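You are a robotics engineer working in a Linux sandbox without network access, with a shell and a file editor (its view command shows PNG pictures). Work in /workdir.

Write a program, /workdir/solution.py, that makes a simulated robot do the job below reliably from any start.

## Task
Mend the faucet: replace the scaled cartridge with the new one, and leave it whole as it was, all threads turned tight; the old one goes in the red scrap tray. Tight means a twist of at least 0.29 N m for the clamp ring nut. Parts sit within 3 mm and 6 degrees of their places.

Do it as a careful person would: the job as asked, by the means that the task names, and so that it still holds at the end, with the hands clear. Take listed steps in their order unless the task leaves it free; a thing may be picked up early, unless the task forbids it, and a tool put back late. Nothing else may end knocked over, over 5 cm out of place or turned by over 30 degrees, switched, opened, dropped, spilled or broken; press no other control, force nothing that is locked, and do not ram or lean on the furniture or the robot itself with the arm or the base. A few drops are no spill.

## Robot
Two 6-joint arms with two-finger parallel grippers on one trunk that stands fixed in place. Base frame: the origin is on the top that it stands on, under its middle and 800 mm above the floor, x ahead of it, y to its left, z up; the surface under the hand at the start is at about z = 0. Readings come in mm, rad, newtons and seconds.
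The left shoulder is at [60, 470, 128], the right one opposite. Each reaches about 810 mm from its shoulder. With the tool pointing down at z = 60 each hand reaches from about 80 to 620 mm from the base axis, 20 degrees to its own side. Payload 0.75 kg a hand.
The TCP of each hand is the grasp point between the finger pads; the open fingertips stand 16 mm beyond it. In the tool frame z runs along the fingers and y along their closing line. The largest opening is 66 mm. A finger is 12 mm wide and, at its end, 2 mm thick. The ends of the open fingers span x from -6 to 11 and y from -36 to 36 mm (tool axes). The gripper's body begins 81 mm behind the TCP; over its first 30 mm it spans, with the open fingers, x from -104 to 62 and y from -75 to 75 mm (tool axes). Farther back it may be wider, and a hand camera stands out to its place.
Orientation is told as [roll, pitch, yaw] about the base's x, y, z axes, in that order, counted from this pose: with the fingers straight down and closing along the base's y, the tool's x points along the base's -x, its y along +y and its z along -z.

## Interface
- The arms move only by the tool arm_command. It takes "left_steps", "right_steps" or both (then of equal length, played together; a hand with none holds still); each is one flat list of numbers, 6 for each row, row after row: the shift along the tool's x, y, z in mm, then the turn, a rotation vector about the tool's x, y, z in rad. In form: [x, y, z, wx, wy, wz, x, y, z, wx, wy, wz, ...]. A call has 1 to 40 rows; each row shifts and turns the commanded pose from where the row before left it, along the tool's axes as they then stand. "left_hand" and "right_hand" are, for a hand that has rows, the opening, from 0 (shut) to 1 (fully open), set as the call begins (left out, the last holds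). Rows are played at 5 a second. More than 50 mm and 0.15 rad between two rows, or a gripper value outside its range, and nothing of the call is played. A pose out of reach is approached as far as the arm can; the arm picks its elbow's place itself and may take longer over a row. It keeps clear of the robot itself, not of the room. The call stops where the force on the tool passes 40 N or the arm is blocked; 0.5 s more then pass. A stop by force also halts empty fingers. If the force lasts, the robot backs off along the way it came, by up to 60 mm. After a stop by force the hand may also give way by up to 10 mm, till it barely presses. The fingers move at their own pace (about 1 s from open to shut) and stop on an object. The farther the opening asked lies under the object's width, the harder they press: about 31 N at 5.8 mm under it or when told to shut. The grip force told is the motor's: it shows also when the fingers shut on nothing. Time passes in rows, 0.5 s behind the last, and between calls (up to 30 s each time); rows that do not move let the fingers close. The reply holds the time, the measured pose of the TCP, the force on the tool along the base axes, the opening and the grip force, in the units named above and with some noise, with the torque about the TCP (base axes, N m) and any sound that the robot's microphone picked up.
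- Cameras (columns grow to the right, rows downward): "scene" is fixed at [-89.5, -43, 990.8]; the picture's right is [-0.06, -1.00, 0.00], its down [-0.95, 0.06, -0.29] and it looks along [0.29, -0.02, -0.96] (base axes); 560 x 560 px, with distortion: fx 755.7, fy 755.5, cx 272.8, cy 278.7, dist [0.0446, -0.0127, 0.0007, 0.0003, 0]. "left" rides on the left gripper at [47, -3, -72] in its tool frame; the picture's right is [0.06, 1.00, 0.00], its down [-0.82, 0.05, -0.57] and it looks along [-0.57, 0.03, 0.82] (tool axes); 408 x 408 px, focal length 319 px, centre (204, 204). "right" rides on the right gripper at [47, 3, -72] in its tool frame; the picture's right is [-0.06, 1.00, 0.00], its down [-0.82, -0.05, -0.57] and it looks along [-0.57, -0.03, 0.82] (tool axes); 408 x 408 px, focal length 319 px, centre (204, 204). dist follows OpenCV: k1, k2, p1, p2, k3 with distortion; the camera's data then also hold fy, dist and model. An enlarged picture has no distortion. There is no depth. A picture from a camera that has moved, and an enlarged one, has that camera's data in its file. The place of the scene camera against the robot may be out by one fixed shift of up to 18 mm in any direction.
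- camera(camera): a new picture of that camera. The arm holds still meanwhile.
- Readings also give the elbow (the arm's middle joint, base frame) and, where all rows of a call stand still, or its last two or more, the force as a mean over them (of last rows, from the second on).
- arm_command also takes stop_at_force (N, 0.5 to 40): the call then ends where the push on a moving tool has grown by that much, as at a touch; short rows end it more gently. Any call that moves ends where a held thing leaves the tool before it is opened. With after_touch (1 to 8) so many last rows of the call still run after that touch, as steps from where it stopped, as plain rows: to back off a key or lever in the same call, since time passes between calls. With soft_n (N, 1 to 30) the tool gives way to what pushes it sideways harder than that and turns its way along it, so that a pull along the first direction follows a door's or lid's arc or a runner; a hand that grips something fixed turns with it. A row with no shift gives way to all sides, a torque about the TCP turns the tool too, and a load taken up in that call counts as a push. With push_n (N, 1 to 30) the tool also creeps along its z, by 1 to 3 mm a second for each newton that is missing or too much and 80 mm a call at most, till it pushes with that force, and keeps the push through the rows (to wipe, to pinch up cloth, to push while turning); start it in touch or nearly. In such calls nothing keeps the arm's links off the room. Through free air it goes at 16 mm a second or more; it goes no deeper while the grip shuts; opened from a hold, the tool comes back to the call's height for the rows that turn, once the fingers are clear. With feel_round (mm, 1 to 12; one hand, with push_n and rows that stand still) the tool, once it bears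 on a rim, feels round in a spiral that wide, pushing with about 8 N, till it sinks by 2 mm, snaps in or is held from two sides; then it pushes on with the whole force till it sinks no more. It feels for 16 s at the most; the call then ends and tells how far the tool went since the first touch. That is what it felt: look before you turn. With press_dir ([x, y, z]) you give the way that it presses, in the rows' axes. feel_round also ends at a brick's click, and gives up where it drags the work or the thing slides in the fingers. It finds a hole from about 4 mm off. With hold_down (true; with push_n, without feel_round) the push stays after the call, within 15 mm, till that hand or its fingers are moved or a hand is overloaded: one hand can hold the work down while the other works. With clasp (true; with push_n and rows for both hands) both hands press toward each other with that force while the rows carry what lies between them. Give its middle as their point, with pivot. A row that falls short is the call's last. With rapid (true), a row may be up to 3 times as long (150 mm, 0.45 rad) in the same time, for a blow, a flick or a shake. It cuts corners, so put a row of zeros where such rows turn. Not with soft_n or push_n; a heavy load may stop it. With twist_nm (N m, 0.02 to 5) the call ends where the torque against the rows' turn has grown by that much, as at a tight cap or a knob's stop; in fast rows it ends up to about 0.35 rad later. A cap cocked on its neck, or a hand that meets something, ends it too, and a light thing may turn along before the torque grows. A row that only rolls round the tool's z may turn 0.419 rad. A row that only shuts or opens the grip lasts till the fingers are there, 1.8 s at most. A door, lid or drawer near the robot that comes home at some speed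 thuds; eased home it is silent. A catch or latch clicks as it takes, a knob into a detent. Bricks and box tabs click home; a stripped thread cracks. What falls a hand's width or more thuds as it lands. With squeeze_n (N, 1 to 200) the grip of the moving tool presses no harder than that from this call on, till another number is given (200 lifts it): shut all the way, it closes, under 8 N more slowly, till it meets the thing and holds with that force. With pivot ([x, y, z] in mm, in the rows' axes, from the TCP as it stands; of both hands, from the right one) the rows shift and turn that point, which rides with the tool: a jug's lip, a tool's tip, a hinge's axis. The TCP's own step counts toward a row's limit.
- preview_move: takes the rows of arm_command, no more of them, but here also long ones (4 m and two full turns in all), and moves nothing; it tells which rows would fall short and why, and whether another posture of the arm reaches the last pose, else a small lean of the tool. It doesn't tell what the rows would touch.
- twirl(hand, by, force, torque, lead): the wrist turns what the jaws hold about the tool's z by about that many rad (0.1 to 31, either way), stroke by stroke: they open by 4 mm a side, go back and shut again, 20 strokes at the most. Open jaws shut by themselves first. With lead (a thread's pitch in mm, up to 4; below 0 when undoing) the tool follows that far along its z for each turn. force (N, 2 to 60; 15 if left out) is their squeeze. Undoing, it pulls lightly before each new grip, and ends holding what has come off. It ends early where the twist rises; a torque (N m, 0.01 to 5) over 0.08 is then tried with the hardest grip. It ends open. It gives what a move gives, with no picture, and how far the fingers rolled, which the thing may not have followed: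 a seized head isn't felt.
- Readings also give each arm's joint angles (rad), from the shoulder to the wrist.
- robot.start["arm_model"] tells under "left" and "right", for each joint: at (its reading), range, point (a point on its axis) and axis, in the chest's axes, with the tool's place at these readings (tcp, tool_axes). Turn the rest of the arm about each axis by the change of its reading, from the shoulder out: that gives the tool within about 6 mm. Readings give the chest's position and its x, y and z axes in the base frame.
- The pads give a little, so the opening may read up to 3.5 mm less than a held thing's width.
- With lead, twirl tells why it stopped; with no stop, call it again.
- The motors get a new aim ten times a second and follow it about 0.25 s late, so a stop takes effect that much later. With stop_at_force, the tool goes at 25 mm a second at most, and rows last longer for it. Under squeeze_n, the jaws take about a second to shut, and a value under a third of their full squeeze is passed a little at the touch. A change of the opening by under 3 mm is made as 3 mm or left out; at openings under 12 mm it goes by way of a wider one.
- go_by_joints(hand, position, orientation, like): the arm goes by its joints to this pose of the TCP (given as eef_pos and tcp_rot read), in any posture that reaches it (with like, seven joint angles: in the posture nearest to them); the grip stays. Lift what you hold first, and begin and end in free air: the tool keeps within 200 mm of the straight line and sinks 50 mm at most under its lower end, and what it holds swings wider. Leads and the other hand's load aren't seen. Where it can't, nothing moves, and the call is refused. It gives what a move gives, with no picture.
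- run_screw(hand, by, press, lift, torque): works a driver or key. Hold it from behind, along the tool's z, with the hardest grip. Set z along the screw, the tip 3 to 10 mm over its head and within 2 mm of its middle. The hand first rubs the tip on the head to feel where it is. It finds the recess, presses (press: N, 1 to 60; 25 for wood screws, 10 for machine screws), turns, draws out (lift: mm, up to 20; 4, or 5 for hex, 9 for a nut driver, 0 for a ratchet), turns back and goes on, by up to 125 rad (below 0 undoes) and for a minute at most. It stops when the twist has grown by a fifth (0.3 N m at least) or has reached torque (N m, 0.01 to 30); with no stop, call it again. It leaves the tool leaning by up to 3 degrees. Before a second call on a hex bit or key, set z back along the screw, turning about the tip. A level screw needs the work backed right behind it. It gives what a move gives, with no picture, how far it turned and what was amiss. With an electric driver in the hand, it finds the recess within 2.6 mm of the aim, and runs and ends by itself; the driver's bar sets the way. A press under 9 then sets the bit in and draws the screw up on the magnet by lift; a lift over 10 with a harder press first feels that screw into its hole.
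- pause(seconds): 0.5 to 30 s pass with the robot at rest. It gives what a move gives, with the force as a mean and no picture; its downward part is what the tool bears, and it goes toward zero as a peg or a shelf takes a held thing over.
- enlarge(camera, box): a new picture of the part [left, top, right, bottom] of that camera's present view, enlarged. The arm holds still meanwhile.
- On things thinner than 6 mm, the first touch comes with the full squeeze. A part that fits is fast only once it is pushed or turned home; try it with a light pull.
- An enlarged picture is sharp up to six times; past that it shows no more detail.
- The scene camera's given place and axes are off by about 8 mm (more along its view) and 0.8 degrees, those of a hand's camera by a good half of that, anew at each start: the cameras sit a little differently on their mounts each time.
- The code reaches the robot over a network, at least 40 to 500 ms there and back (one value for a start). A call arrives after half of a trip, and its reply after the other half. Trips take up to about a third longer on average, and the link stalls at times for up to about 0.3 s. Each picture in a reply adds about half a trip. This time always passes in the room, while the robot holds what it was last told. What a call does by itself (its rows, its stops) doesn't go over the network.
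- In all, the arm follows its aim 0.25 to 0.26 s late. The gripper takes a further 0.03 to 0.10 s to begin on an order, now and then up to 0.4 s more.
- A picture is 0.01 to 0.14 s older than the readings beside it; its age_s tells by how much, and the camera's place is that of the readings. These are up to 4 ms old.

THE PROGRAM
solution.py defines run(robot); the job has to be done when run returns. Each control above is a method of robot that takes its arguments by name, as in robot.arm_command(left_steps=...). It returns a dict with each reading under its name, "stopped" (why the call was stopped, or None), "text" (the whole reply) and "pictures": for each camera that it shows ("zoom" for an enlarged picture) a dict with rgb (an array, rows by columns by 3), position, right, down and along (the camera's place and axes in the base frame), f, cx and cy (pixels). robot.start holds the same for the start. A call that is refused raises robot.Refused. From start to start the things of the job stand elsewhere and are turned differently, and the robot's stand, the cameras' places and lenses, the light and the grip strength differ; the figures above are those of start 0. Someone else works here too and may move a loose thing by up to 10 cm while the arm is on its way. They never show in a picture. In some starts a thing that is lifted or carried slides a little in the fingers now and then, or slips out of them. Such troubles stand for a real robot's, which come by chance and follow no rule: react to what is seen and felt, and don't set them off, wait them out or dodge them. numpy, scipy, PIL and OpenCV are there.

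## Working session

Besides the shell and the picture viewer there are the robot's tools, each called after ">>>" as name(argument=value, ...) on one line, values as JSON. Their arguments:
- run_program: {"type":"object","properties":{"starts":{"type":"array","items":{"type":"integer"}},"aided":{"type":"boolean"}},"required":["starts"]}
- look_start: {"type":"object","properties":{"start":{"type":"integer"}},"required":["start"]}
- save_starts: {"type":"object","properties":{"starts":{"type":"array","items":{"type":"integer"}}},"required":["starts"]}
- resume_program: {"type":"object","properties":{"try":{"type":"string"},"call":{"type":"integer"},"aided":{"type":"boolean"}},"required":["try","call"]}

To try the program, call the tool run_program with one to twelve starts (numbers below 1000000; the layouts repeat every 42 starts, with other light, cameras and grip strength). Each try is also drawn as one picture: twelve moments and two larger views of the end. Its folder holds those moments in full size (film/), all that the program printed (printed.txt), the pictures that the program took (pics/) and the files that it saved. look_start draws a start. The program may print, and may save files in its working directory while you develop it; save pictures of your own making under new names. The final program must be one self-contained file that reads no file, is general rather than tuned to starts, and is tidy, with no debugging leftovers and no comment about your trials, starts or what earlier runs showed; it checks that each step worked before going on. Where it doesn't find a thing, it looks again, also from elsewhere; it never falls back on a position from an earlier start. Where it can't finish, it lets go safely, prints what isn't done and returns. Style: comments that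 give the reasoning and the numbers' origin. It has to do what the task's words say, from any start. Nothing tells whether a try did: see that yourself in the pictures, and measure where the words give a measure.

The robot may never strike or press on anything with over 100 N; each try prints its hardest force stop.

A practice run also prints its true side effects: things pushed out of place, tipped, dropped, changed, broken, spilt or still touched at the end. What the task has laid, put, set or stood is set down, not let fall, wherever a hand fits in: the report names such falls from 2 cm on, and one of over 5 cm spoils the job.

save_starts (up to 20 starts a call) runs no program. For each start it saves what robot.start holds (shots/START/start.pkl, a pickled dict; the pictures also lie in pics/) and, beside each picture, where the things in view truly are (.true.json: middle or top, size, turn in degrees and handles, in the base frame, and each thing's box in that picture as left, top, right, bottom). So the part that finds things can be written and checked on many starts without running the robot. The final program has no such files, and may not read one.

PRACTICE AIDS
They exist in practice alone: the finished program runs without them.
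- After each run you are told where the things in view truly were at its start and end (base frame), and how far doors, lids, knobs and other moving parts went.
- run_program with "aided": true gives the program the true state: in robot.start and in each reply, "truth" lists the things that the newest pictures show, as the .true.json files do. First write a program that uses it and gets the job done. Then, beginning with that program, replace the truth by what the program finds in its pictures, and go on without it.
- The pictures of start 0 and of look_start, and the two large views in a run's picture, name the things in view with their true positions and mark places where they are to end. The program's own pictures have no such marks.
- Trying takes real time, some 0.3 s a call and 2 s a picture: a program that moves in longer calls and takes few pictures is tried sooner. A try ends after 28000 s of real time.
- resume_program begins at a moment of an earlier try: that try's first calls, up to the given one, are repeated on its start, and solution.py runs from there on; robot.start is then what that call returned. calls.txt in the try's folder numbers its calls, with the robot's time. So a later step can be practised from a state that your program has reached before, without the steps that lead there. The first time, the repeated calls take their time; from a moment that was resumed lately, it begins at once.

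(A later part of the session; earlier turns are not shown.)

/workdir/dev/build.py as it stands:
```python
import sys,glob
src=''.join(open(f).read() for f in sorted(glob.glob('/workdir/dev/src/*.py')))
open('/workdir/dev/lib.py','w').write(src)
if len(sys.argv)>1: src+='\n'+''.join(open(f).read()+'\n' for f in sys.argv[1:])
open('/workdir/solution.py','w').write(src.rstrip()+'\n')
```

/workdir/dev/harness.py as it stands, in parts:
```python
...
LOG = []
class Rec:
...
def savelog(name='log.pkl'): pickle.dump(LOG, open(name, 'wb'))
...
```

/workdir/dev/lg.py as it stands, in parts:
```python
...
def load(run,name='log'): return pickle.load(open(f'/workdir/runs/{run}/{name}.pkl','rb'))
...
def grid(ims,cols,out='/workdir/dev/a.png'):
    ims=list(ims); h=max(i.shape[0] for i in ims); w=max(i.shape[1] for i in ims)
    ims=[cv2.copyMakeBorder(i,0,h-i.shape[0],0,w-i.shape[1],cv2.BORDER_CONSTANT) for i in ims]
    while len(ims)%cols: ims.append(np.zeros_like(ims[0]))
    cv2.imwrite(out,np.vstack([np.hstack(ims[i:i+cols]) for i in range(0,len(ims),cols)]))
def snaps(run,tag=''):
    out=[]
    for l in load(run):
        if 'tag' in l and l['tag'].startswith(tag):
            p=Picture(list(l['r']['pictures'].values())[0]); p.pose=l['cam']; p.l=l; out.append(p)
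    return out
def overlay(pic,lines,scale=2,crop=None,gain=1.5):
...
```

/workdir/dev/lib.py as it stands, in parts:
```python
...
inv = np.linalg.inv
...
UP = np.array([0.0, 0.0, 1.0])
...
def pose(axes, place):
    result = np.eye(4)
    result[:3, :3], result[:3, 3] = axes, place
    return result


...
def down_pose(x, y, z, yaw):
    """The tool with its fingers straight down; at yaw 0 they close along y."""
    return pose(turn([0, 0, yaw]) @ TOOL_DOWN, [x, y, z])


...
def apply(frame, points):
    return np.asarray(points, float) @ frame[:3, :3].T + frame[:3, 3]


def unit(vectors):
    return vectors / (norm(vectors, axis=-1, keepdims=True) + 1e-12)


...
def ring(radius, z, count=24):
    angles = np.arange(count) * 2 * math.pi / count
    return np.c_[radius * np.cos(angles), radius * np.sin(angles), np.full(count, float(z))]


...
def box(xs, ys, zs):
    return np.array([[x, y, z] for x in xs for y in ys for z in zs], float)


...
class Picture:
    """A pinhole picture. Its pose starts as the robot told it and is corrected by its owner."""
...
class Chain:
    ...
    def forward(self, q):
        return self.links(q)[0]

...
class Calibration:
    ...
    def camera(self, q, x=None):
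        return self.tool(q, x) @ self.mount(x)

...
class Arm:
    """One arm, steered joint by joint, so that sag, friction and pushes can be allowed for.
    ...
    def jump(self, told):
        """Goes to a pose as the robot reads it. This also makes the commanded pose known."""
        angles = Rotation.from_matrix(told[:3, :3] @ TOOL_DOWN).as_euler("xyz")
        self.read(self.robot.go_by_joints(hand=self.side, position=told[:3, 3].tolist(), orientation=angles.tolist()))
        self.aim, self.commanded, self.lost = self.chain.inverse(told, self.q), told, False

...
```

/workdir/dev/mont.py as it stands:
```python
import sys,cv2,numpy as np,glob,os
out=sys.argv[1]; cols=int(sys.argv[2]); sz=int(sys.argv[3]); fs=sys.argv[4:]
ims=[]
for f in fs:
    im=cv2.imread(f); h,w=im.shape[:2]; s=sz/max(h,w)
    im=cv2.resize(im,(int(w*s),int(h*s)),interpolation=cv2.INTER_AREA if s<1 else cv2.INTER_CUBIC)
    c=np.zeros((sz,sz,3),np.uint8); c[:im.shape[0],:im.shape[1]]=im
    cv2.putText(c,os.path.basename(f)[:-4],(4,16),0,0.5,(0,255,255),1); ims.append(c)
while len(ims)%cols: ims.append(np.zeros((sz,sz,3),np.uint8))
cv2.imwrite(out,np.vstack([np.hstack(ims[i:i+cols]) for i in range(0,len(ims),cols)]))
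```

```bash
cd /workdir; cat runs/023_start2/printed.txt | sed -e "s/'size.*'yaw'/yaw/" | head -62
```

```text
 406 spin       p[ -2.8  -3.1 103.3] tilt[-0.   0.2] yaw -137.7 w 48.0/32 F[ 1.8 -6.1 10.6] M[0.32 0.09 0.21] lag[ 2 -5  7 -3 -5 -5]  
0.17 0.15 -13.414896999202286 -138.94954744935578
0.23 0.22 -5.627358089720813 -141.0685232873864
0.25 0.22 -7.064802238919032 -142.66923365522103
0.38 0.24 -7.772885389998319 -144.32692292021574
0.36 0.31 -11.34428295573553 -145.87284701367625
0.39 0.38 -14.133171711686376 -147.36044033626612
0.52 0.44 -18.347753775906696 -148.8493904585176
0.54 0.45 -15.86707685644928 -150.62212351162037
0.57 0.51 -16.20798816946989 -152.33846612749687
0.61 0.48 -17.11762236875858 -153.9422186337898
0.69 0.55 -19.333259465990736 -155.5446717873739
0.74 0.68 -24.908428756691194 -156.9207400110836
 432 open       p[ -2.   -0.2 103.5] tilt[-0.1  0.2] yaw -157.0 w 66.0/0 F[-2.3  6.5 -1.3] M[-0.07  0.02 -0.01] lag[  0 -14  -9   1  -5   2]  
 433 go         p[ -0.9  -3.4 162.8] tilt[-0.1  0.1] yaw -158.2 w 66.0/0 F[-1.1  0.5 -4.6] M[-0.07 -0.07  0.14] lag[  3 -37  -9  -2   2  -2]  
   T clamp ring nut {'centre': [200.0, 50.0, 98.0], yaw: -178.0, 'tilt': 0, 'foot_top_z': [87.0, 109.0]}
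   T faucet body {'centre': [200.0, 21.0, 52.0], yaw: -90.0, 'tilt': 0, 'foot_top_z': [9.0, 94.0]}
checkpoint c17 after call 434
 435 go         p[111.1  58.8 163.5] tilt[-0.3  0.3] yaw -90.1 w 66.0/0 F[-5.8  6.6 -1.5] M[-0.01 -0.12 -0.11] lag[ -3  -7 -16  -2  -2   9]  
 436   mv       p[111.3  58.8  69.1] tilt[-0.2  0.3] yaw -89.8 w 66.0/0 F[0.  1.2 2.1] M[-0.06  0.06 -0.1 ] lag[-2 -8  1  0 -7  6]  
 443 go         p[111.2  57.6  69.4] tilt[-0.2  0. ] yaw -90.0 w 66.0/0 F[-0.6  1.3 -0.1] M[ 0.12  0.09 -0.02] lag[  1 -18  -7   2  -5  -3]  
 445   mv       p[111.1  59.5  29.8] tilt[-0.   0.2] yaw -90.2 w 66.0/0 F[ 0.6 -1.4  2.4] M[0.06 0.12 0.08] lag[ 1 -5 -3 -1 -5 -1]  
 449 go         p[111.5  58.2  29.8] tilt[ 0.1 -0.2] yaw -90.2 w 66.0/0 F[-1.9  4.6  0.4] M[ 0.05  0.03 -0.03] lag[  1 -13 -13  -1  -2  -1]  
 450 grip       p[111.7  57.8  29.9] tilt[ 0.1 -0.3] yaw -90.2 w 53.5/33 F[-2.4  2.6 -0.2] M[ 0.1   0.03 -0.02] lag[  1 -14 -12  -1  -2   0]  
   T dome cover {'centre': [312.0, 110.0, 27.0], yaw: -90.0, 'tilt': 0, 'foot_top_z': [9.0, 45.0]}
 452 go         p[111.3  60.4 174.3] tilt[0.1 0.3] yaw -90.2 w 53.5/34 F[ 1.1  0.4 -5.1] M[-0.1  -0.04 -0.08] lag[  2 -24 -25   1   4   0]  
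 453 go         p[ -2.7  -3.1 174.8] tilt[0.  0.3] yaw -89.8 w 53.5/33 F[-2.8  9.6 -4.6] M[-0.08 -0.04 -0.08] lag[ -2  -6 -18   0  -2  -4]  
 454   mv       p[ -2.2  -4.8 165.4] tilt[ 0.1 -0.1] yaw -89.9 w 53.5/33 F[-0.1 -0.5  3.6] M[0.04 0.04 0.09] lag[-11  -7   3   5  -5 -14]  
 457 go         p[ -0.1  -2.9 165.1] tilt[0.5 0.5] yaw -90.4 w 53.5/32 F[ 0.6 -3.1  0.2] M[0.05 0.04 0.07] lag[ -5 -17  -6  -1  -4  -5]  
   T dome cover {'centre': [200.0, 52.0, 162.0], yaw: -90.0, 'tilt': 1, 'foot_top_z': [143.0, 180.0]}
checkpoint c18 after call 458
 459 slide0     p[ -0.9  -3.7 160. ] tilt[ 0.2 -0. ] yaw -90.4 w 53.5/33 F[ 0.2 -1.4  3.3] M[ 0.14 -0.02 -0.02] lag[-6 -7 -1  3 -2  1]  
 460 slide0     p[ -0.9  -3.8 153.9] tilt[ 0.2 -0. ] yaw -90.3 w 53.5/33 F[ 0.3 -1.7  3.8] M[ 0.15 -0.05  0.  ] lag[-6 -6 -3  4  1 -1]  
 461 slide0     p[ -0.8  -4.  147.8] tilt[ 0.2 -0. ] yaw -90.4 w 53.5/33 F[-0.5 -1.5  3.6] M[0.13 0.04 0.02] lag[-6 -7 -2  4  1 -1]  
 462 slide0     p[ -0.7  -4.2 143. ] tilt[ 0.2 -0. ] yaw -90.4 w 53.5/33 F[ 0.1 -1.6  3.2] M[ 0.12 -0.04  0.05] lag[-6 -7  3  4 -4  1]  
 463 slide0     p[ -0.6  -4.3 137.8] tilt[ 0.2 -0.1] yaw -90.3 w 53.5/33 F[-0.1 -1.6  3. ] M[ 0.15 -0.02  0.07] lag[-6 -7  2  3 -3  0]  
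 464 slide0     p[ -1.   -3.  131.5] tilt[0.1 0.1] yaw -90.3 w 53.5/33 F[-0.1 -1.4  2.9] M[ 0.15 -0.06 -0.06] lag[-5 -6 -5  2  0  0]  
 465 slide0     p[ -1.   -3.6 129.8] tilt[ 0.2 -0.3] yaw -90.3 w 53.5/33 F[-0.2 -1.6  9.6] M[ 0.18 -0.19  0.01] lag[-5  1  2  1 -6  1]  
 466 slide0     p[ -0.   -4.1 124.4] tilt[ 0.2 -0.4] yaw -90.3 w 53.5/33 F[ 0.8 -3.9  4.4] M[ 0.11 -0.03 -0.02] lag[-4 -4 -3  2  5  1]  
 467 slide0     p[ -0.3  -4.  119. ] tilt[ 0.2 -0.3] yaw -90.3 w 53.5/33 F[ 1.3 -1.2  3.2] M[ 0.13 -0.04 -0.02] lag[-4 -5 -3  1  4  1]  
 468 slide0     p[ -0.   -4.  113.7] tilt[ 0.2 -0.5] yaw -90.2 w 53.5/33 F[ 0.7 -3.8  3.3] M[ 0.09 -0.06  0.02] lag[-3 -3 -5  1  7  1]  
 469 slide0     p[ -0.3  -4.2 108.5] tilt[ 0.1 -0.3] yaw -90.3 w 53.5/33 F[-0.2 -2.2  3.7] M[0.1  0.   0.04] lag[-4 -6 -1  1  1  0]  
 470 slide0     p[ -0.   -4.1 106.6] tilt[ 0.2 -0.5] yaw -90.2 w 53.5/33 F[ 1.4 -5.3 11.4] M[ 0.29 -0.05  0.01] lag[-3  0  2  0 -3  0]  
 471 slide0     p[  0.1  -4.3 106.6] tilt[ 0.2 -0.6] yaw -90.2 w 53.5/32 F[ 1.6 -3.5 12.2] M[ 0.4  -0.02  0.03] lag[-3  3  5  0 -6  1]  
 472 slide2     p[  0.1  -4.4 106.6] tilt[ 0.3 -0.7] yaw -90.2 w 53.5/33 F[-0.2 -0.2 11.7] M[0.04 0.02 0.04] lag[-4  8  8  0 -4  0]  
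 473 slide3     p[  0.2  -4.3 106.5] tilt[ 0.3 -0.7] yaw -90.2 w 53.5/33 F[-0.5 -1.4 15.3] M[0.06 0.05 0.01] lag[-3 15 13 -2 -4  0]  
 474 slide6     p[ -0.1  -4.6 105.1] tilt[ 0.4 -0.6] yaw -90.3 w 53.5/33 F[ 1.4 -3.1 20.9] M[ 0.27  0.27 -0.01] lag[-5 21 18 -3 -1  0]  heard: snap
 475 slide6     p[ -0.1  -4.6 105.1] tilt[ 0.4 -0.6] yaw -90.3 w 53.5/33 F[ 0.8 -3.  23.3] M[ 0.3   0.2  -0.08] lag[-5 22 21 -3 -5  0]  
 476 slide9     p[ -0.   -4.6 105. ] tilt[ 0.4 -0.6] yaw -90.3 w 53.5/33 F[-1.1 -2.  24.9] M[ 0.25  0.18 -0.01] lag[-5 32 29 -6 -5  0]  
 477 slide12    p[ -0.1  -4.7 104.9] tilt[ 0.6 -0.6] yaw -90.5 w 53.5/34 F[ 0.4 -1.8 34.1] M[0.11 0.02 0.03] lag[-6 45 39 -7 -3  1]  
 478 slide14    p[ -0.1  -4.5 103.6] tilt[ 0.6 -0.6] yaw -90.5 w 53.5/33 F[-0.7 -5.3 35.3] M[0.16 0.   0.02] lag[-6 50 41 -8  0  1]  
 479 slide14    p[ -0.1  -4.2 102.7] tilt[ 0.7 -0.7] yaw -90.5 w 53.5/33 F[-0.5 -3.7 34.9] M[0.17 0.02 0.01] lag[-6 52 38 -6  2  0]  
 480 slide14    p[  0.1  -4.3 102.1] tilt[ 0.7 -0.7] yaw -90.5 w 53.5/33 F[-0.9 -3.6 34.9] M[0.16 0.03 0.  ] lag[-6 52 39 -6  2  1]  
False
   T dome cover {'centre': [200.0, 50.0, 102.0], yaw: -90.0, 'tilt': 0, 'foot_top_z': [84.0, 120.0]}
 483 open       p[ -0.1  -3.7 102.2] tilt[ 0.6 -0.6] yaw -90.6 w 65.5/0 F[ 0.8  2.2 -0.3] M[-0.13  0.04 -0.01] lag[  1 -14 -11  -2  -2   2]  
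 484 go         p[ -0.5  -2.8 163.6] tilt[-0.1 -0.2] yaw -90.0 w 65.5/0 F[-0.4  1.2 -5. ] M[-0.09 -0.09 -0.06] lag[ -6 -24 -28   0  11   4]  
   T dome cover {'centre': [200.0, 50.0, 102.0], yaw: -90.0, 'tilt': 0, 'foot_top_z': [84.0, 120.0]}
   T faucet body {'centre': [200.0, 21.0, 52.0], yaw: -90.0, 'tilt': 0, 'foot_top_z': [9.0, 94.0]}
checkpoint c19 after call 485
 486 go         p[110.4 -33.  165.8] tilt[-0.  -0.1] yaw -90.1 w 65.5/0 F[-7.9 12.6 -4.5] M[-0.13 -0.05  0.1 ] lag[ -5  -9 -18   2   2  -5]  
 487   mv       p[109.6 -32.4  71.1] tilt[-0.2  0. ] yaw -90.1 w 65.5/0 F[ 1.1 -2.4  4. ] M[0.03 0.09 0.  ] lag[-5 -7  0  0 -9 -3]  
```

```bash
cd /workdir; cat runs/023_start2/printed.txt | sed -e "s/'size.*'yaw'/yaw/" | sed -n '63,80p';  python3 dev/mont.py dev/a.png 4 400 runs/023_start2/s*.png runs/012_start2/s05[36]*.png runs/010_start2/s*.png
```

```text
 488 go         p[110.1 -32.8  72.3] tilt[-0.1  0. ] yaw -90.1 w 65.5/0 F[-6.5 10.4 -0.9] M[-0.12  0.03 -0.03] lag[  1 -16  -5   1 -13  -3]  
   T faucet handle {'centre': [310.0, -14.0, 23.0], yaw: -90.0, 'tilt': 0, 'foot_top_z': [9.0, 36.0]}
 490   mv       p[110.  -32.7  29.9] tilt[ 0.1 -0.3] yaw -90.1 w 65.5/0 F[ 0.4 -1.2  3. ] M[ 0.03  0.17 -0.07] lag[ 0 -2 -7  3  1  7]  
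 492 go         p[110.  -32.5  29.9] tilt[ 0.  -0.1] yaw -89.7 w 65.5/0 F[-3.4  8.8 -0.9] M[-0.07  0.05 -0.08] lag[  0 -14 -13   3  -7   0]  
 493 grip       p[110.3 -33.9  29.8] tilt[ 0.1 -0.5] yaw -89.7 w 35.0/33 F[-2.8  4.7  0.9] M[-0.11  0.01  0.02] lag[  0 -14 -13   1   1   0]  
   T faucet handle {'centre': [310.0, -14.0, 23.0], yaw: -90.0, 'tilt': 0, 'foot_top_z': [9.0, 36.0]}
 495 go         p[110.5 -33.6 175.3] tilt[-0.3  0.2] yaw -89.6 w 35.0/33 F[-7.7 11.6 -5.2] M[-0.09  0.03  0.04] lag[  1 -16  -2   1  -9  -3]  
 496 go         p[  0.7  -4.8 171.3] tilt[-0.3  0.3] yaw -90.0 w 35.0/33 F[  5.6 -11.1   1.7] M[ 0.13 -0.01 -0.12] lag[  4 -38   3   0  -3   6]  
 497   mv       p[  0.6  -2.9 160.4] tilt[-0.   0.1] yaw -90.0 w 35.0/33 F[  4.8 -10.5   1.1] M[ 0.13  0.1  -0.02] lag[  4 -32  -2  -3  -2   5]  
 499 go         p[ -0.   -3.6 160.1] tilt[-0.1  0. ] yaw -89.8 w 35.0/33 F[ 0.4 -1.1 -1.4] M[-0.05 -0.12 -0.11] lag[  0 -18 -11  -1   5   2]  
   T faucet handle {'centre': [200.0, 18.0, 152.0], yaw: -90.0, 'tilt': 0, 'foot_top_z': [138.0, 166.0]}
checkpoint c20 after call 500
 501 slide0     p[  0.1  -3.5 155. ] tilt[-0.1 -0.2] yaw -89.8 w 35.0/33 F[ 0.7 -3.3  3.6] M[0.1  0.06 0.04] lag[-1 -8 -6 -3  6 -3]  
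 502 slide0     p[  0.7  -4.4 152.2] tilt[ 0.1 -0.5] yaw -89.8 w 35.0/33 F[ 0.7 -2.5  3.6] M[0.09 0.01 0.07] lag[-1 -6 -1 -1  5 -4]  
 503 slide0     p[  0.4  -4.4 149.5] tilt[ 0.1 -0.6] yaw -89.9 w 35.0/33 F[ 0.9 -3.6  2.6] M[0.09 0.   0.05] lag[-1 -4 -3 -1  7 -3]  
 504 slide0     p[  0.7  -4.5 146.6] tilt[ 0.1 -0.5] yaw -89.9 w 35.0/34 F[ 0.9 -2.2  2.7] M[0.09 0.04 0.03] lag[-1 -6 -1 -1  5 -3]  
 505 slide0     p[  0.3  -4.6 144.4] tilt[ 0.1 -0.6] yaw -89.8 w 35.0/32 F[ 1.  -4.3  6.5] M[0.21 0.19 0.07] lag[-2 -4 -1 -2  5 -5]  
 506 slide0     p[  0.3  -4.7 144.3] tilt[ 0.1 -0.6] yaw -89.8 w 35.0/33 F[ 0.9 -4.5  8.8] M[0.29 0.21 0.04] lag[-2 -3  4 -2 -1 -5]  
```

View /workdir/dev/a.png

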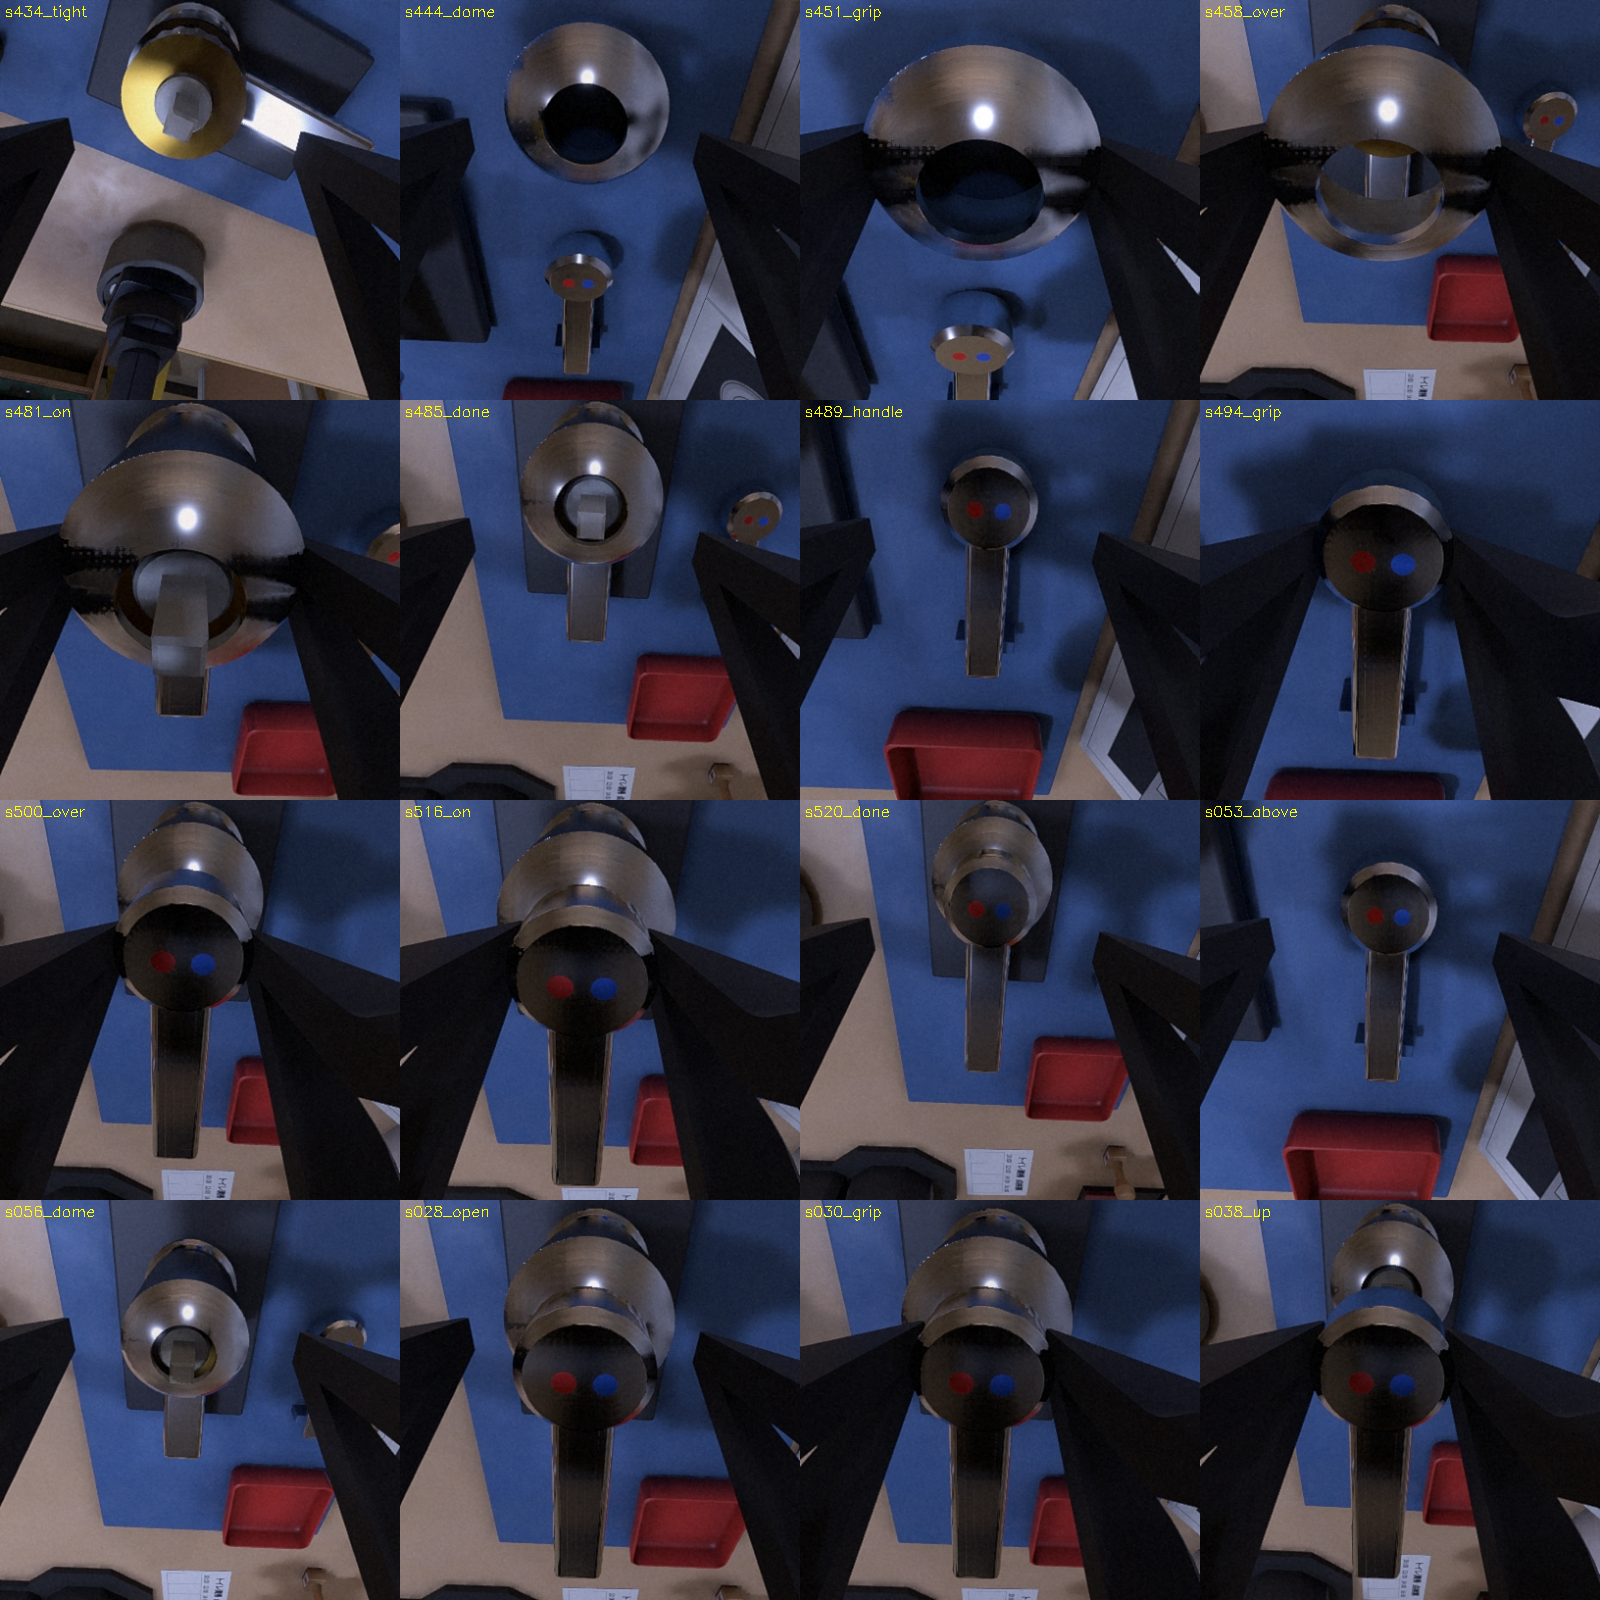

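```bash
cd /workdir; python3 - <<'EOF'
import json,glob,collections,numpy as np
seen=collections.defaultdict(list)
for s in range(42):
    T={}
    for f in glob.glob(f'shots/{s}/pics/*.true.json'):
        for t in json.load(open(f))['things']: T[t['name']]=t
    if 'blue work board' not in T: print('no board',s); continue
    b=np.array(T['blue work board']['centre'][:2])-[40,-10]
    for n,t in T.items():
        if 'centre' in t and 'foot_top_z' in t: seen[n].append((s,*(np.array(t['centre'][:2])-b),t['foot_top_z'][1],max(t['size'][:2])/2,*t['centre'][:2]))
for n,v in sorted(seen.items(),key=lambda kv:-max(x[3] for x in kv[1])):
    v=np.array(v); dx=np.maximum(np.maximum(-95-v[:,1],v[:,1]-175),0); dy=np.maximum(np.maximum(-300-v[:,2],v[:,2]-280),0)
    print(f"{n:34s} n{len(v):3d} top{v[:,3].max():5.0f} r{v[:,4].max():4.0f} gap to board {(np.hypot(dx,dy)-v[:,4]).min():5.0f} basex {v[:,5].min():5.0f}..{v[:,5].max():5.0f} basey {v[:,6].min():5.0f}..{v[:,6].max():5.0f}")
EOF
ls runs/023_start2/film
```

```text
no board 33
tissue box                         n  3 top  682 r 116 gap to board     9 basex   550..  550 basey   -70..  -20
box of nitrile gloves              n  1 top  676 r 108 gap to board    18 basex   550..  550 basey   250..  250
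pack of baby wipes                 n  1 top  663 r 108 gap to board    27 basex   550..  550 basey  -400.. -400
glass cleaner spray                n 16 top  270 r  56 gap to board   168 basex   500..  550 basey   415..  565
bathroom cleaner spray             n  2 top  270 r  56 gap to board   261 basex   510..  510 basey   535..  685
faucet leaflet                     n 41 top  265 r 210 gap to board  -102 basex   483..  536 basey   -60..   90
night light                        n  3 top  194 r  31 gap to board   259 basex   575..  625 basey  -560.. -410
faucet handle                      n 41 top  149 r  52 gap to board   -52 basex   200..  250 basey   -84..   66
measuring jug                      n 41 top  145 r  86 gap to board    17 basex   470..  520 basey   270..  420
dome cover                         n 41 top  120 r  28 gap to board   -28 basex   200..  250 basey   -50..  100
new toilet roll                    n 40 top  114 r  55 gap to board    81 basex   510..  560 basey  -370.. -220
mug                                n  8 top   95 r  58 gap to board   182 basex   300..  350 basey   470..  620
faucet body                        n 41 top   94 r  84 gap to board   -84 basex   200..  250 basey   -78..   72
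new cartridge                      n 41 top   83 r  19 gap to board   -19 basex    44..  340 basey    33..  340
check stamp                        n 27 top   69 r  17 gap to board    96 basex   400..  450 basey  -460.. -310
red scrap tray                     n 40 top   37 r  55 gap to board   -55 basex   300..  350 basey  -280.. -130
blue work board                    n 41 top   26 r 290 gap to board  -290 basex   240..  290 basey   -60..   90
ink pad                            n  2 top   14 r  55 gap to board   223 basex   464..  464 basey  -625.. -475
cleaning check card                n 19 top    1 r  74 gap to board   116 basex   230..  280 basey  -540.. -390
00_529s.png
01_558s.png
02_558s.png
03_594s.png
04_625s.png
05_625s.png
06_659s.png
07_659s.png
08_694s.png
09_732s.png
10_732s.png
11_732s.png
```

View /workdir/runs/023_start2/film.png

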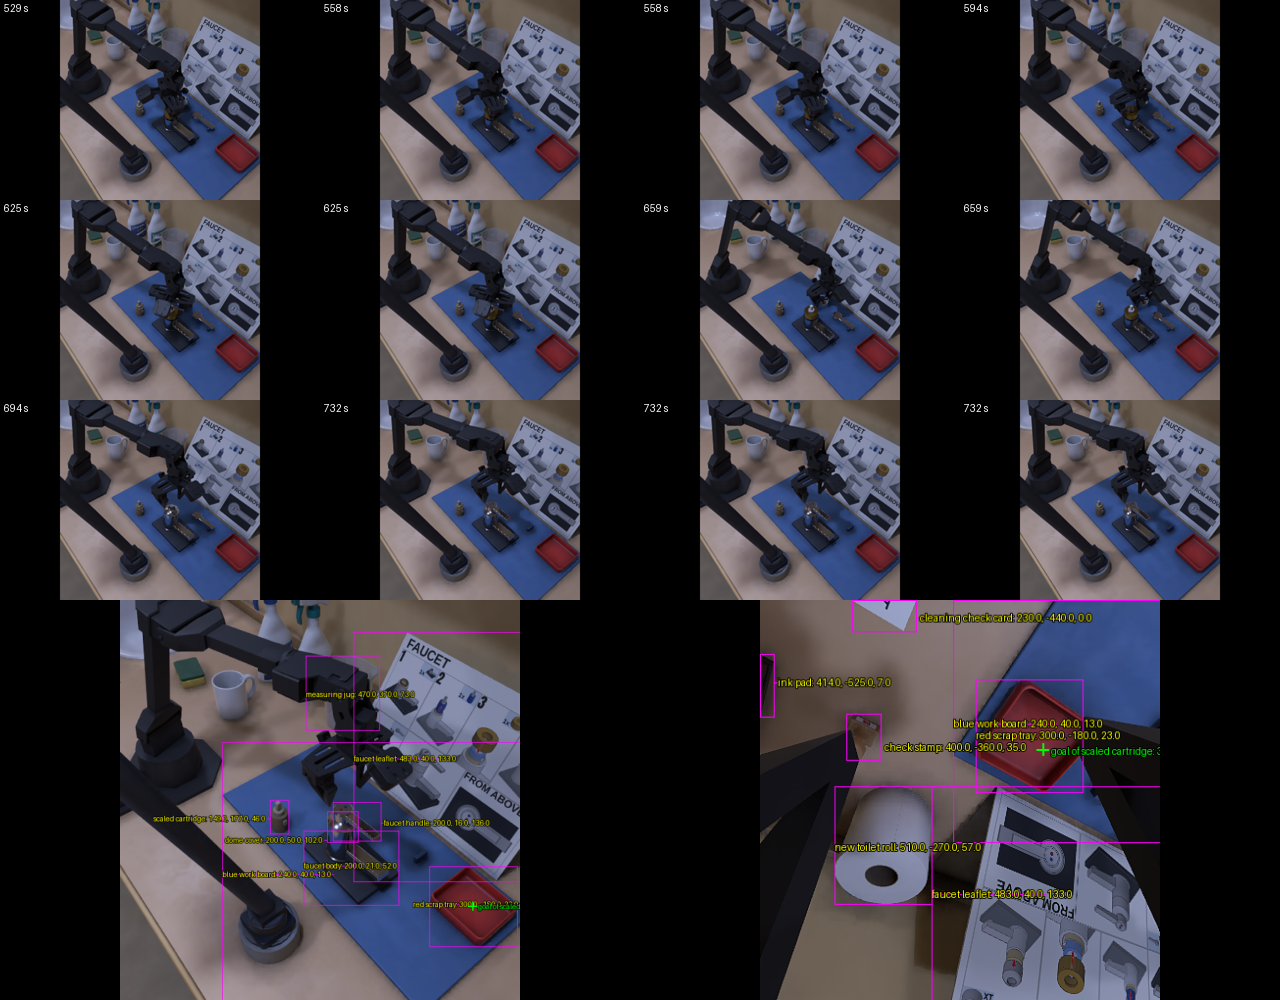

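```bash
cd /workdir; cat > dev/e2.py <<'EOF'
def run(robot):
    robot=Rec(robot)
    L=Arm(robot,'left'); R=Arm(robot,'right')
    try:
        # right camera looks along +y, level
        cam=pose(np.array([[1,0,0],[0,0,1],[0,-1,0.]]),[230,-230,300])
        R.jump(cam@inv(R.mount))
        for yaw in (0,math.pi/2,-math.pi/2):
            L.jump(down_pose(230,110,220,yaw))
            p=Picture(robot.camera(camera='right')['pictures']['right'])
            LOG[-1].update(T=L.chain.forward(L.q))
        L.jump(down_pose(230,250,280,0))
        R.jump(down_pose(200,-200,250,0))
        for pos in ([150,-230,150],[300,-150,200]):
            z=unit(np.array([0,0,120.])-pos); x=unit(np.cross(z,UP)); cam=pose(np.c_[x,np.cross(z,x),z],pos)
            try:
                R.jump(cam@inv(R.mount)); robot.camera(camera='right'); LOG[-1].update(T=np.eye(4))
            except Exception as e: print(e)
    finally: savelog()
EOF
python3 dev/build.py dev/harness.py dev/common.py dev/e2.py
```

```text
(no output)
```

>>> run_program(starts=[0], aided=true)

```text
start 0: the program crashed; ended at 0 s after 1 calls; force stops 0; side effects: none; picture: runs/024_start0/film.png
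truly, at the start (base frame, mm): new cartridge middle [44.0, 85.0, 17.0], turned 93.0 degrees; dome cover middle [200.0, 0.0, 102.0], turned -90.0 degrees; faucet handle middle [200.0, -34.0, 136.0], turned -90.0 degrees; scrap top [300.0, -230.0, 13.0], turned -90.0 degrees; faucet leaflet middle [483.0, -10.0, 133.0], turned -90.0 degrees; red scrap tray middle [300.0, -230.0, 23.0], turned -90.0 degrees; faucet body middle [200.0, -28.0, 52.0], turned -90.0 degrees; blue work board middle [240.0, -10.0, 13.0], turned -90.0 degrees; measuring jug middle [470.0, 320.0, 73.0], turned 140.0 degrees; new toilet roll middle [510.0, -320.0, 57.0], turned 0.0 degrees; check stamp middle [400.0, -410.0, 35.0], turned -90.0 degrees; cleaning check card middle [230.0, -490.0, 0.0], turned -88.0 degrees
truly, at the end (base frame, mm): new cartridge middle [44.0, 85.0, 17.0], turned 93.0 degrees; dome cover middle [200.0, 0.0, 102.0], turned -90.0 degrees; faucet handle middle [200.0, -34.0, 136.0], turned -90.0 degrees; scrap top [300.0, -230.0, 13.0], turned -90.0 degrees; faucet leaflet middle [483.0, -10.0, 133.0], turned -90.0 degrees; red scrap tray middle [300.0, -230.0, 23.0], turned -90.0 degrees; faucet body middle [200.0, -28.0, 52.0], turned -90.0 degrees; blue work board middle [240.0, -10.0, 13.0], turned -90.0 degrees; measuring jug middle [470.0, 320.0, 73.0], turned 140.0 degrees; new toilet roll middle [510.0, -320.0, 57.0], turned 0.0 degrees; check stamp middle [400.0, -410.0, 35.0], turned -90.0 degrees; cleaning check card middle [230.0, -490.0, 0.0], turned -88.0 degrees
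Traceback (most recent call last):
  File "solution.py", line 842, in run
    R.jump(cam@inv(R.mount))
    ~~~~~~^^^^^^^^^^^^^^^^^^
  File "solution.py", line 628, in jump
    self.read(self.robot.go_by_joints(hand=self.side, position=told[:3, 3].tolist(), orientation=angles.tolist()))
              ~~~~~~~~~~~~~~~~~~~~~~~^^^^^^^^^^^^^^^^^^^^^^^^^^^^^^^^^^^^^^^^^^^^^^^^^^^^^^^^^^^^^^^^^^^^^^^^^^^^
  File "solution.py", line 759, in g
    r = f(**k)
Refused: it found no way there; nothing moved
```

```bash
cd /workdir; cat > dev/e2.py <<'EOF'
def run(robot):
    robot=Rec(robot)
    L=Arm(robot,'left'); R=Arm(robot,'right')
    def aim(pos,target):
        z=unit(np.array(target,float)-pos)
        for s in (1,-1):
            x=s*unit(np.cross(z,UP)); cam=pose(np.c_[x,np.cross(z,x),z],pos)
            try:
                R.jump(cam@inv(R.mount)); return True
            except Exception as e: print(e)
    try:
        L.jump(down_pose(230,200,220,0))
        aim([230,-110,330],[230,200,310])
        for yaw in (0,math.pi/2,-math.pi/2):
            L.jump(down_pose(230,200,220,yaw))
            p=Picture(robot.camera(camera='right')['pictures']['right'])
            LOG[-1].update(T=L.chain.forward(L.q))
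        L.jump(down_pose(230,300,280,0))
        for pos in ([40,-230,250],[230,-130,300]):
            if aim(pos,[0,0,100]): robot.camera(camera='right'); LOG[-1].update(T=np.eye(4))
    finally: savelog()
EOF
python3 dev/build.py dev/harness.py dev/common.py dev/e2.py
```

```text
(no output)
```

>>> run_program(starts=[0], aided=true)

```text
start 0: the program ran to its end; ended at 20 s after 14 calls; force stops 0; side effects: none; picture: runs/025_start0/film.png
truly, at the start (base frame, mm): new cartridge middle [44.0, 85.0, 17.0], turned 93.0 degrees; dome cover middle [200.0, 0.0, 102.0], turned -90.0 degrees; faucet handle middle [200.0, -34.0, 136.0], turned -90.0 degrees; scrap top [300.0, -230.0, 13.0], turned -90.0 degrees; faucet leaflet middle [483.0, -10.0, 133.0], turned -90.0 degrees; red scrap tray middle [300.0, -230.0, 23.0], turned -90.0 degrees; faucet body middle [200.0, -28.0, 52.0], turned -90.0 degrees; blue work board middle [240.0, -10.0, 13.0], turned -90.0 degrees; measuring jug middle [470.0, 320.0, 73.0], turned 140.0 degrees; new toilet roll middle [510.0, -320.0, 57.0], turned 0.0 degrees; check stamp middle [400.0, -410.0, 35.0], turned -90.0 degrees; cleaning check card middle [230.0, -490.0, 0.0], turned -88.0 degrees
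truly, at the end (base frame, mm): new cartridge middle [44.0, 85.0, 17.0], turned 93.0 degrees; dome cover middle [200.0, 0.0, 102.0], turned -90.0 degrees; faucet handle middle [200.0, -34.0, 136.0], turned -90.0 degrees; faucet body middle [200.0, -28.0, 52.0], turned -90.0 degrees; blue work board middle [240.0, -10.0, 13.0], turned -90.0 degrees; red scrap tray middle [300.0, -230.0, 23.0], turned -90.0 degrees; measuring jug middle [470.0, 320.0, 73.0], turned 140.0 degrees; faucet leaflet middle [483.0, -10.0, 133.0], turned -90.0 degrees; check stamp middle [400.0, -410.0, 35.0], turned -90.0 degrees; new toilet roll middle [510.0, -320.0, 57.0], turned 0.0 degrees
truly, parts that move: bathroom cleaner spray trigger turns from 0 (shut) to 20 (open) degrees: -0 at the start, -0 to -0 on the way, -0 at the end
it found no way there; nothing moved
```

```bash
cd /workdir; cat > dev/x.py <<'EOF'
from lg import *
ims=[]
def wire(xs,ys,zs):
    c=box(xs,ys,zs); return np.vstack([a+np.linspace(0,1,25)[:,None]*(b-a) for a in c for b in c if (a!=b).sum()==1])
for l in load('025_start0'):
    if 'T' in l:
        p=Picture(l['r']['pictures']['right'])
        if np.allclose(l['T'],np.eye(4)): L=[ring(45,0,60),ring(45,30,60),np.linspace([0,0,0],[-89,-43,990],200)]
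        else: L=[apply(l['T'],wire((-104,62),(-75,75),(-111,-81))),apply(l['T'],np.linspace([0,0,16],[0,0,-200],28)),apply(l['T'],[[47,-3,-72],[8,33,16],[8,-33,16]])]
        ims.append(overlay(p,L,1.5,gain=2.5))
grid(ims,3)
EOF
cd dev; python3 x.py
```

```text
(no output)
```

View /workdir/dev/a.png

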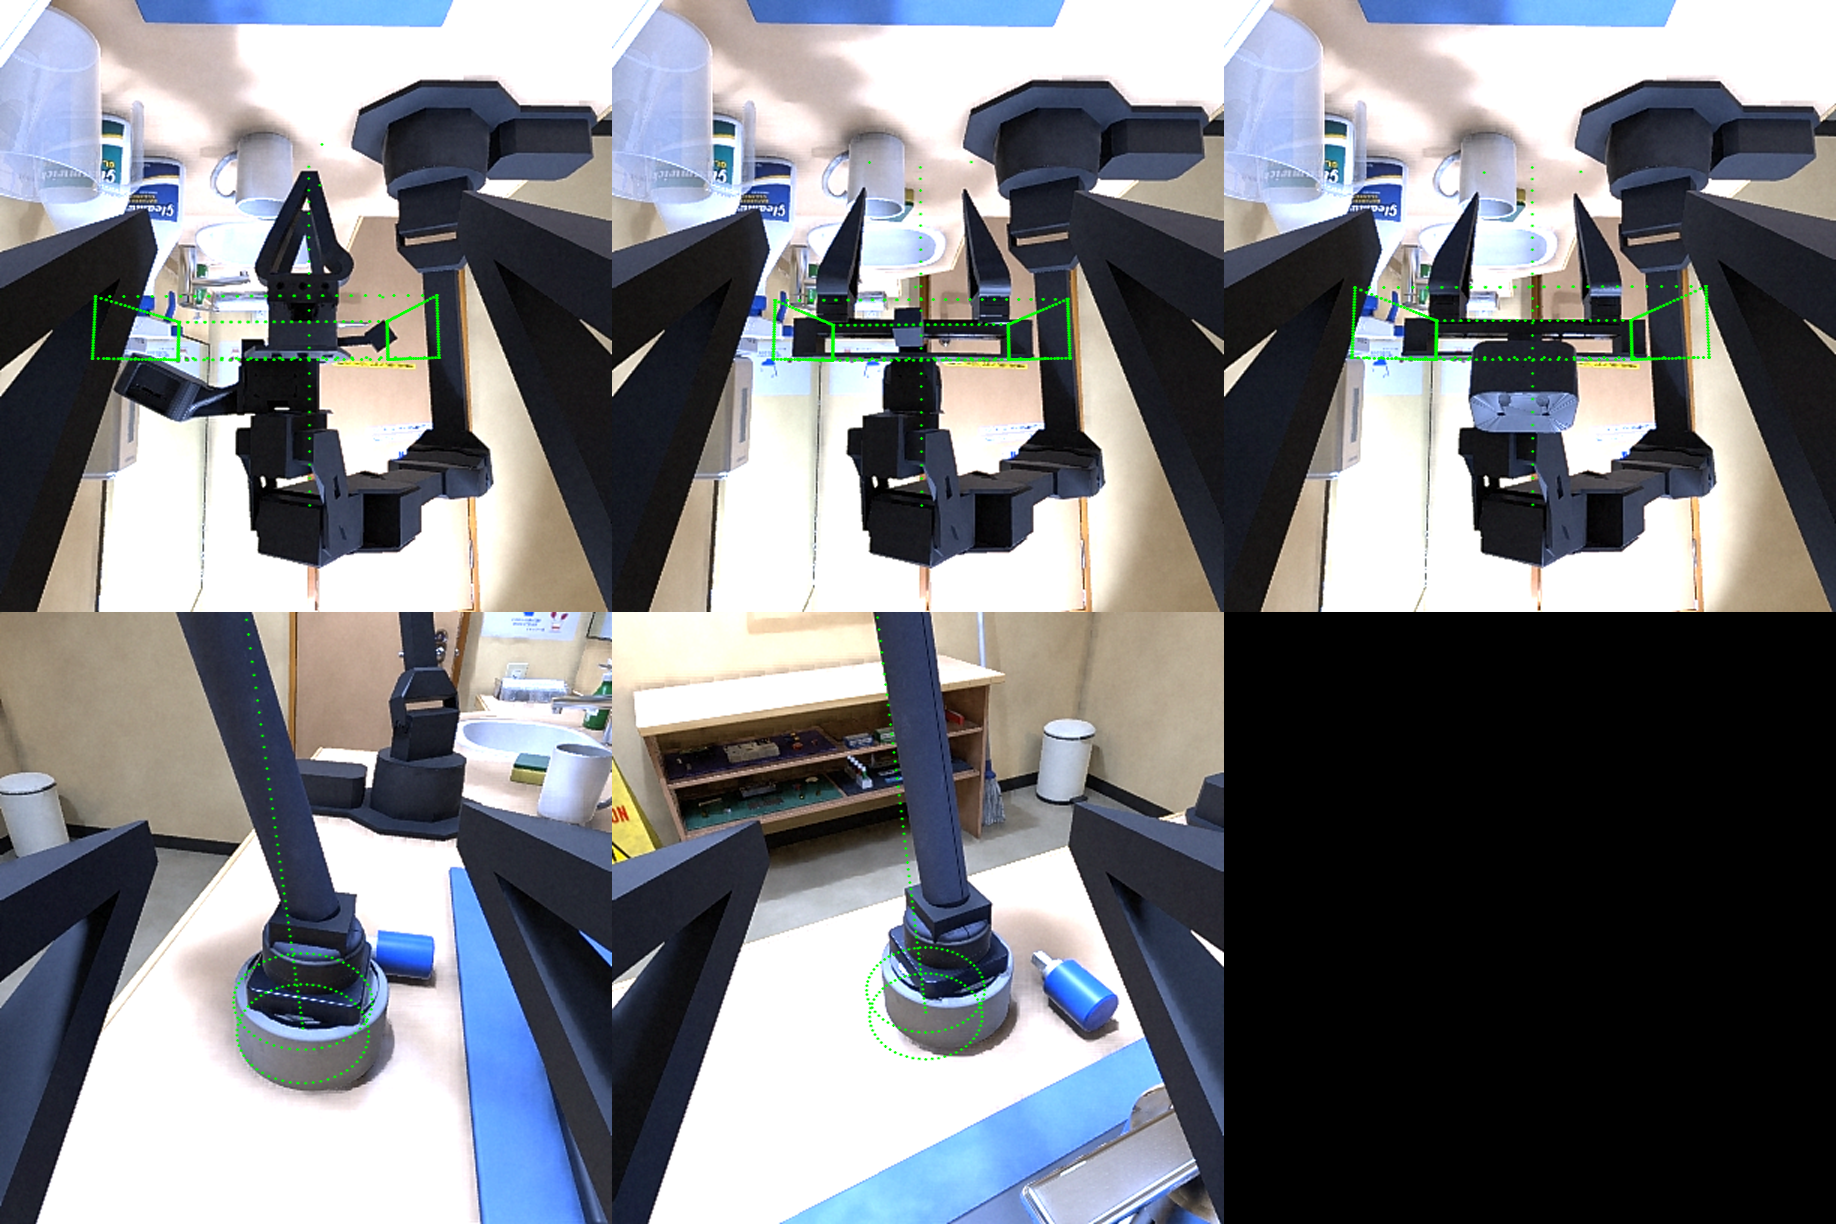

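```bash
cd /workdir
cat > dev/x.py <<'EOF'
from lg import *
S=snaps('017_start2')+snaps('016_start2')+snaps('023_start2')+snaps('021_start2')
want=['279oldpark','285bore','290new','296open','298grip','235nutpark','444dome','489handle','242old','306over']
ims=[]
for p in S:
    if f"{p.l['n']}{p.l['tag']}" in want:
        m=(np.abs(p.blue-p.board_blue)<0.15); bd=np.median(p.deep[m]); print(p.l['n'],p.board_blue,bd)
        a=np.clip(p.rgb*1.5,0,255).astype(np.uint8)[...,::-1]
        b=cv2.applyColorMap(np.clip((p.blue-p.board_blue+2)/3*255,0,255).astype(np.uint8),cv2.COLORMAP_TURBO)
        c=cv2.applyColorMap(np.clip((p.deep-bd+1.2)/1.8*255,0,255).astype(np.uint8),cv2.COLORMAP_TURBO)
        ims+= [cv2.resize(x,(300,300),interpolation=cv2.INTER_AREA) for x in (a,b,c)]
grid(ims,6)
EOF
cd dev; python3 x.py
```

```text
279 0.810000011920929 0.50395864
285 0.7899999713897705 0.49808955
290 0.810000011920929 0.5064123
296 0.810000011920929 0.5085948
298 0.7899999713897705 0.49745706
306 0.7899999713897705 0.49440047
235 0.810000011920929 0.49988925
242 0.7899999713897705 0.49071962
444 0.8299999928474426 0.5114344
489 0.8299999928474426 0.50965667
```

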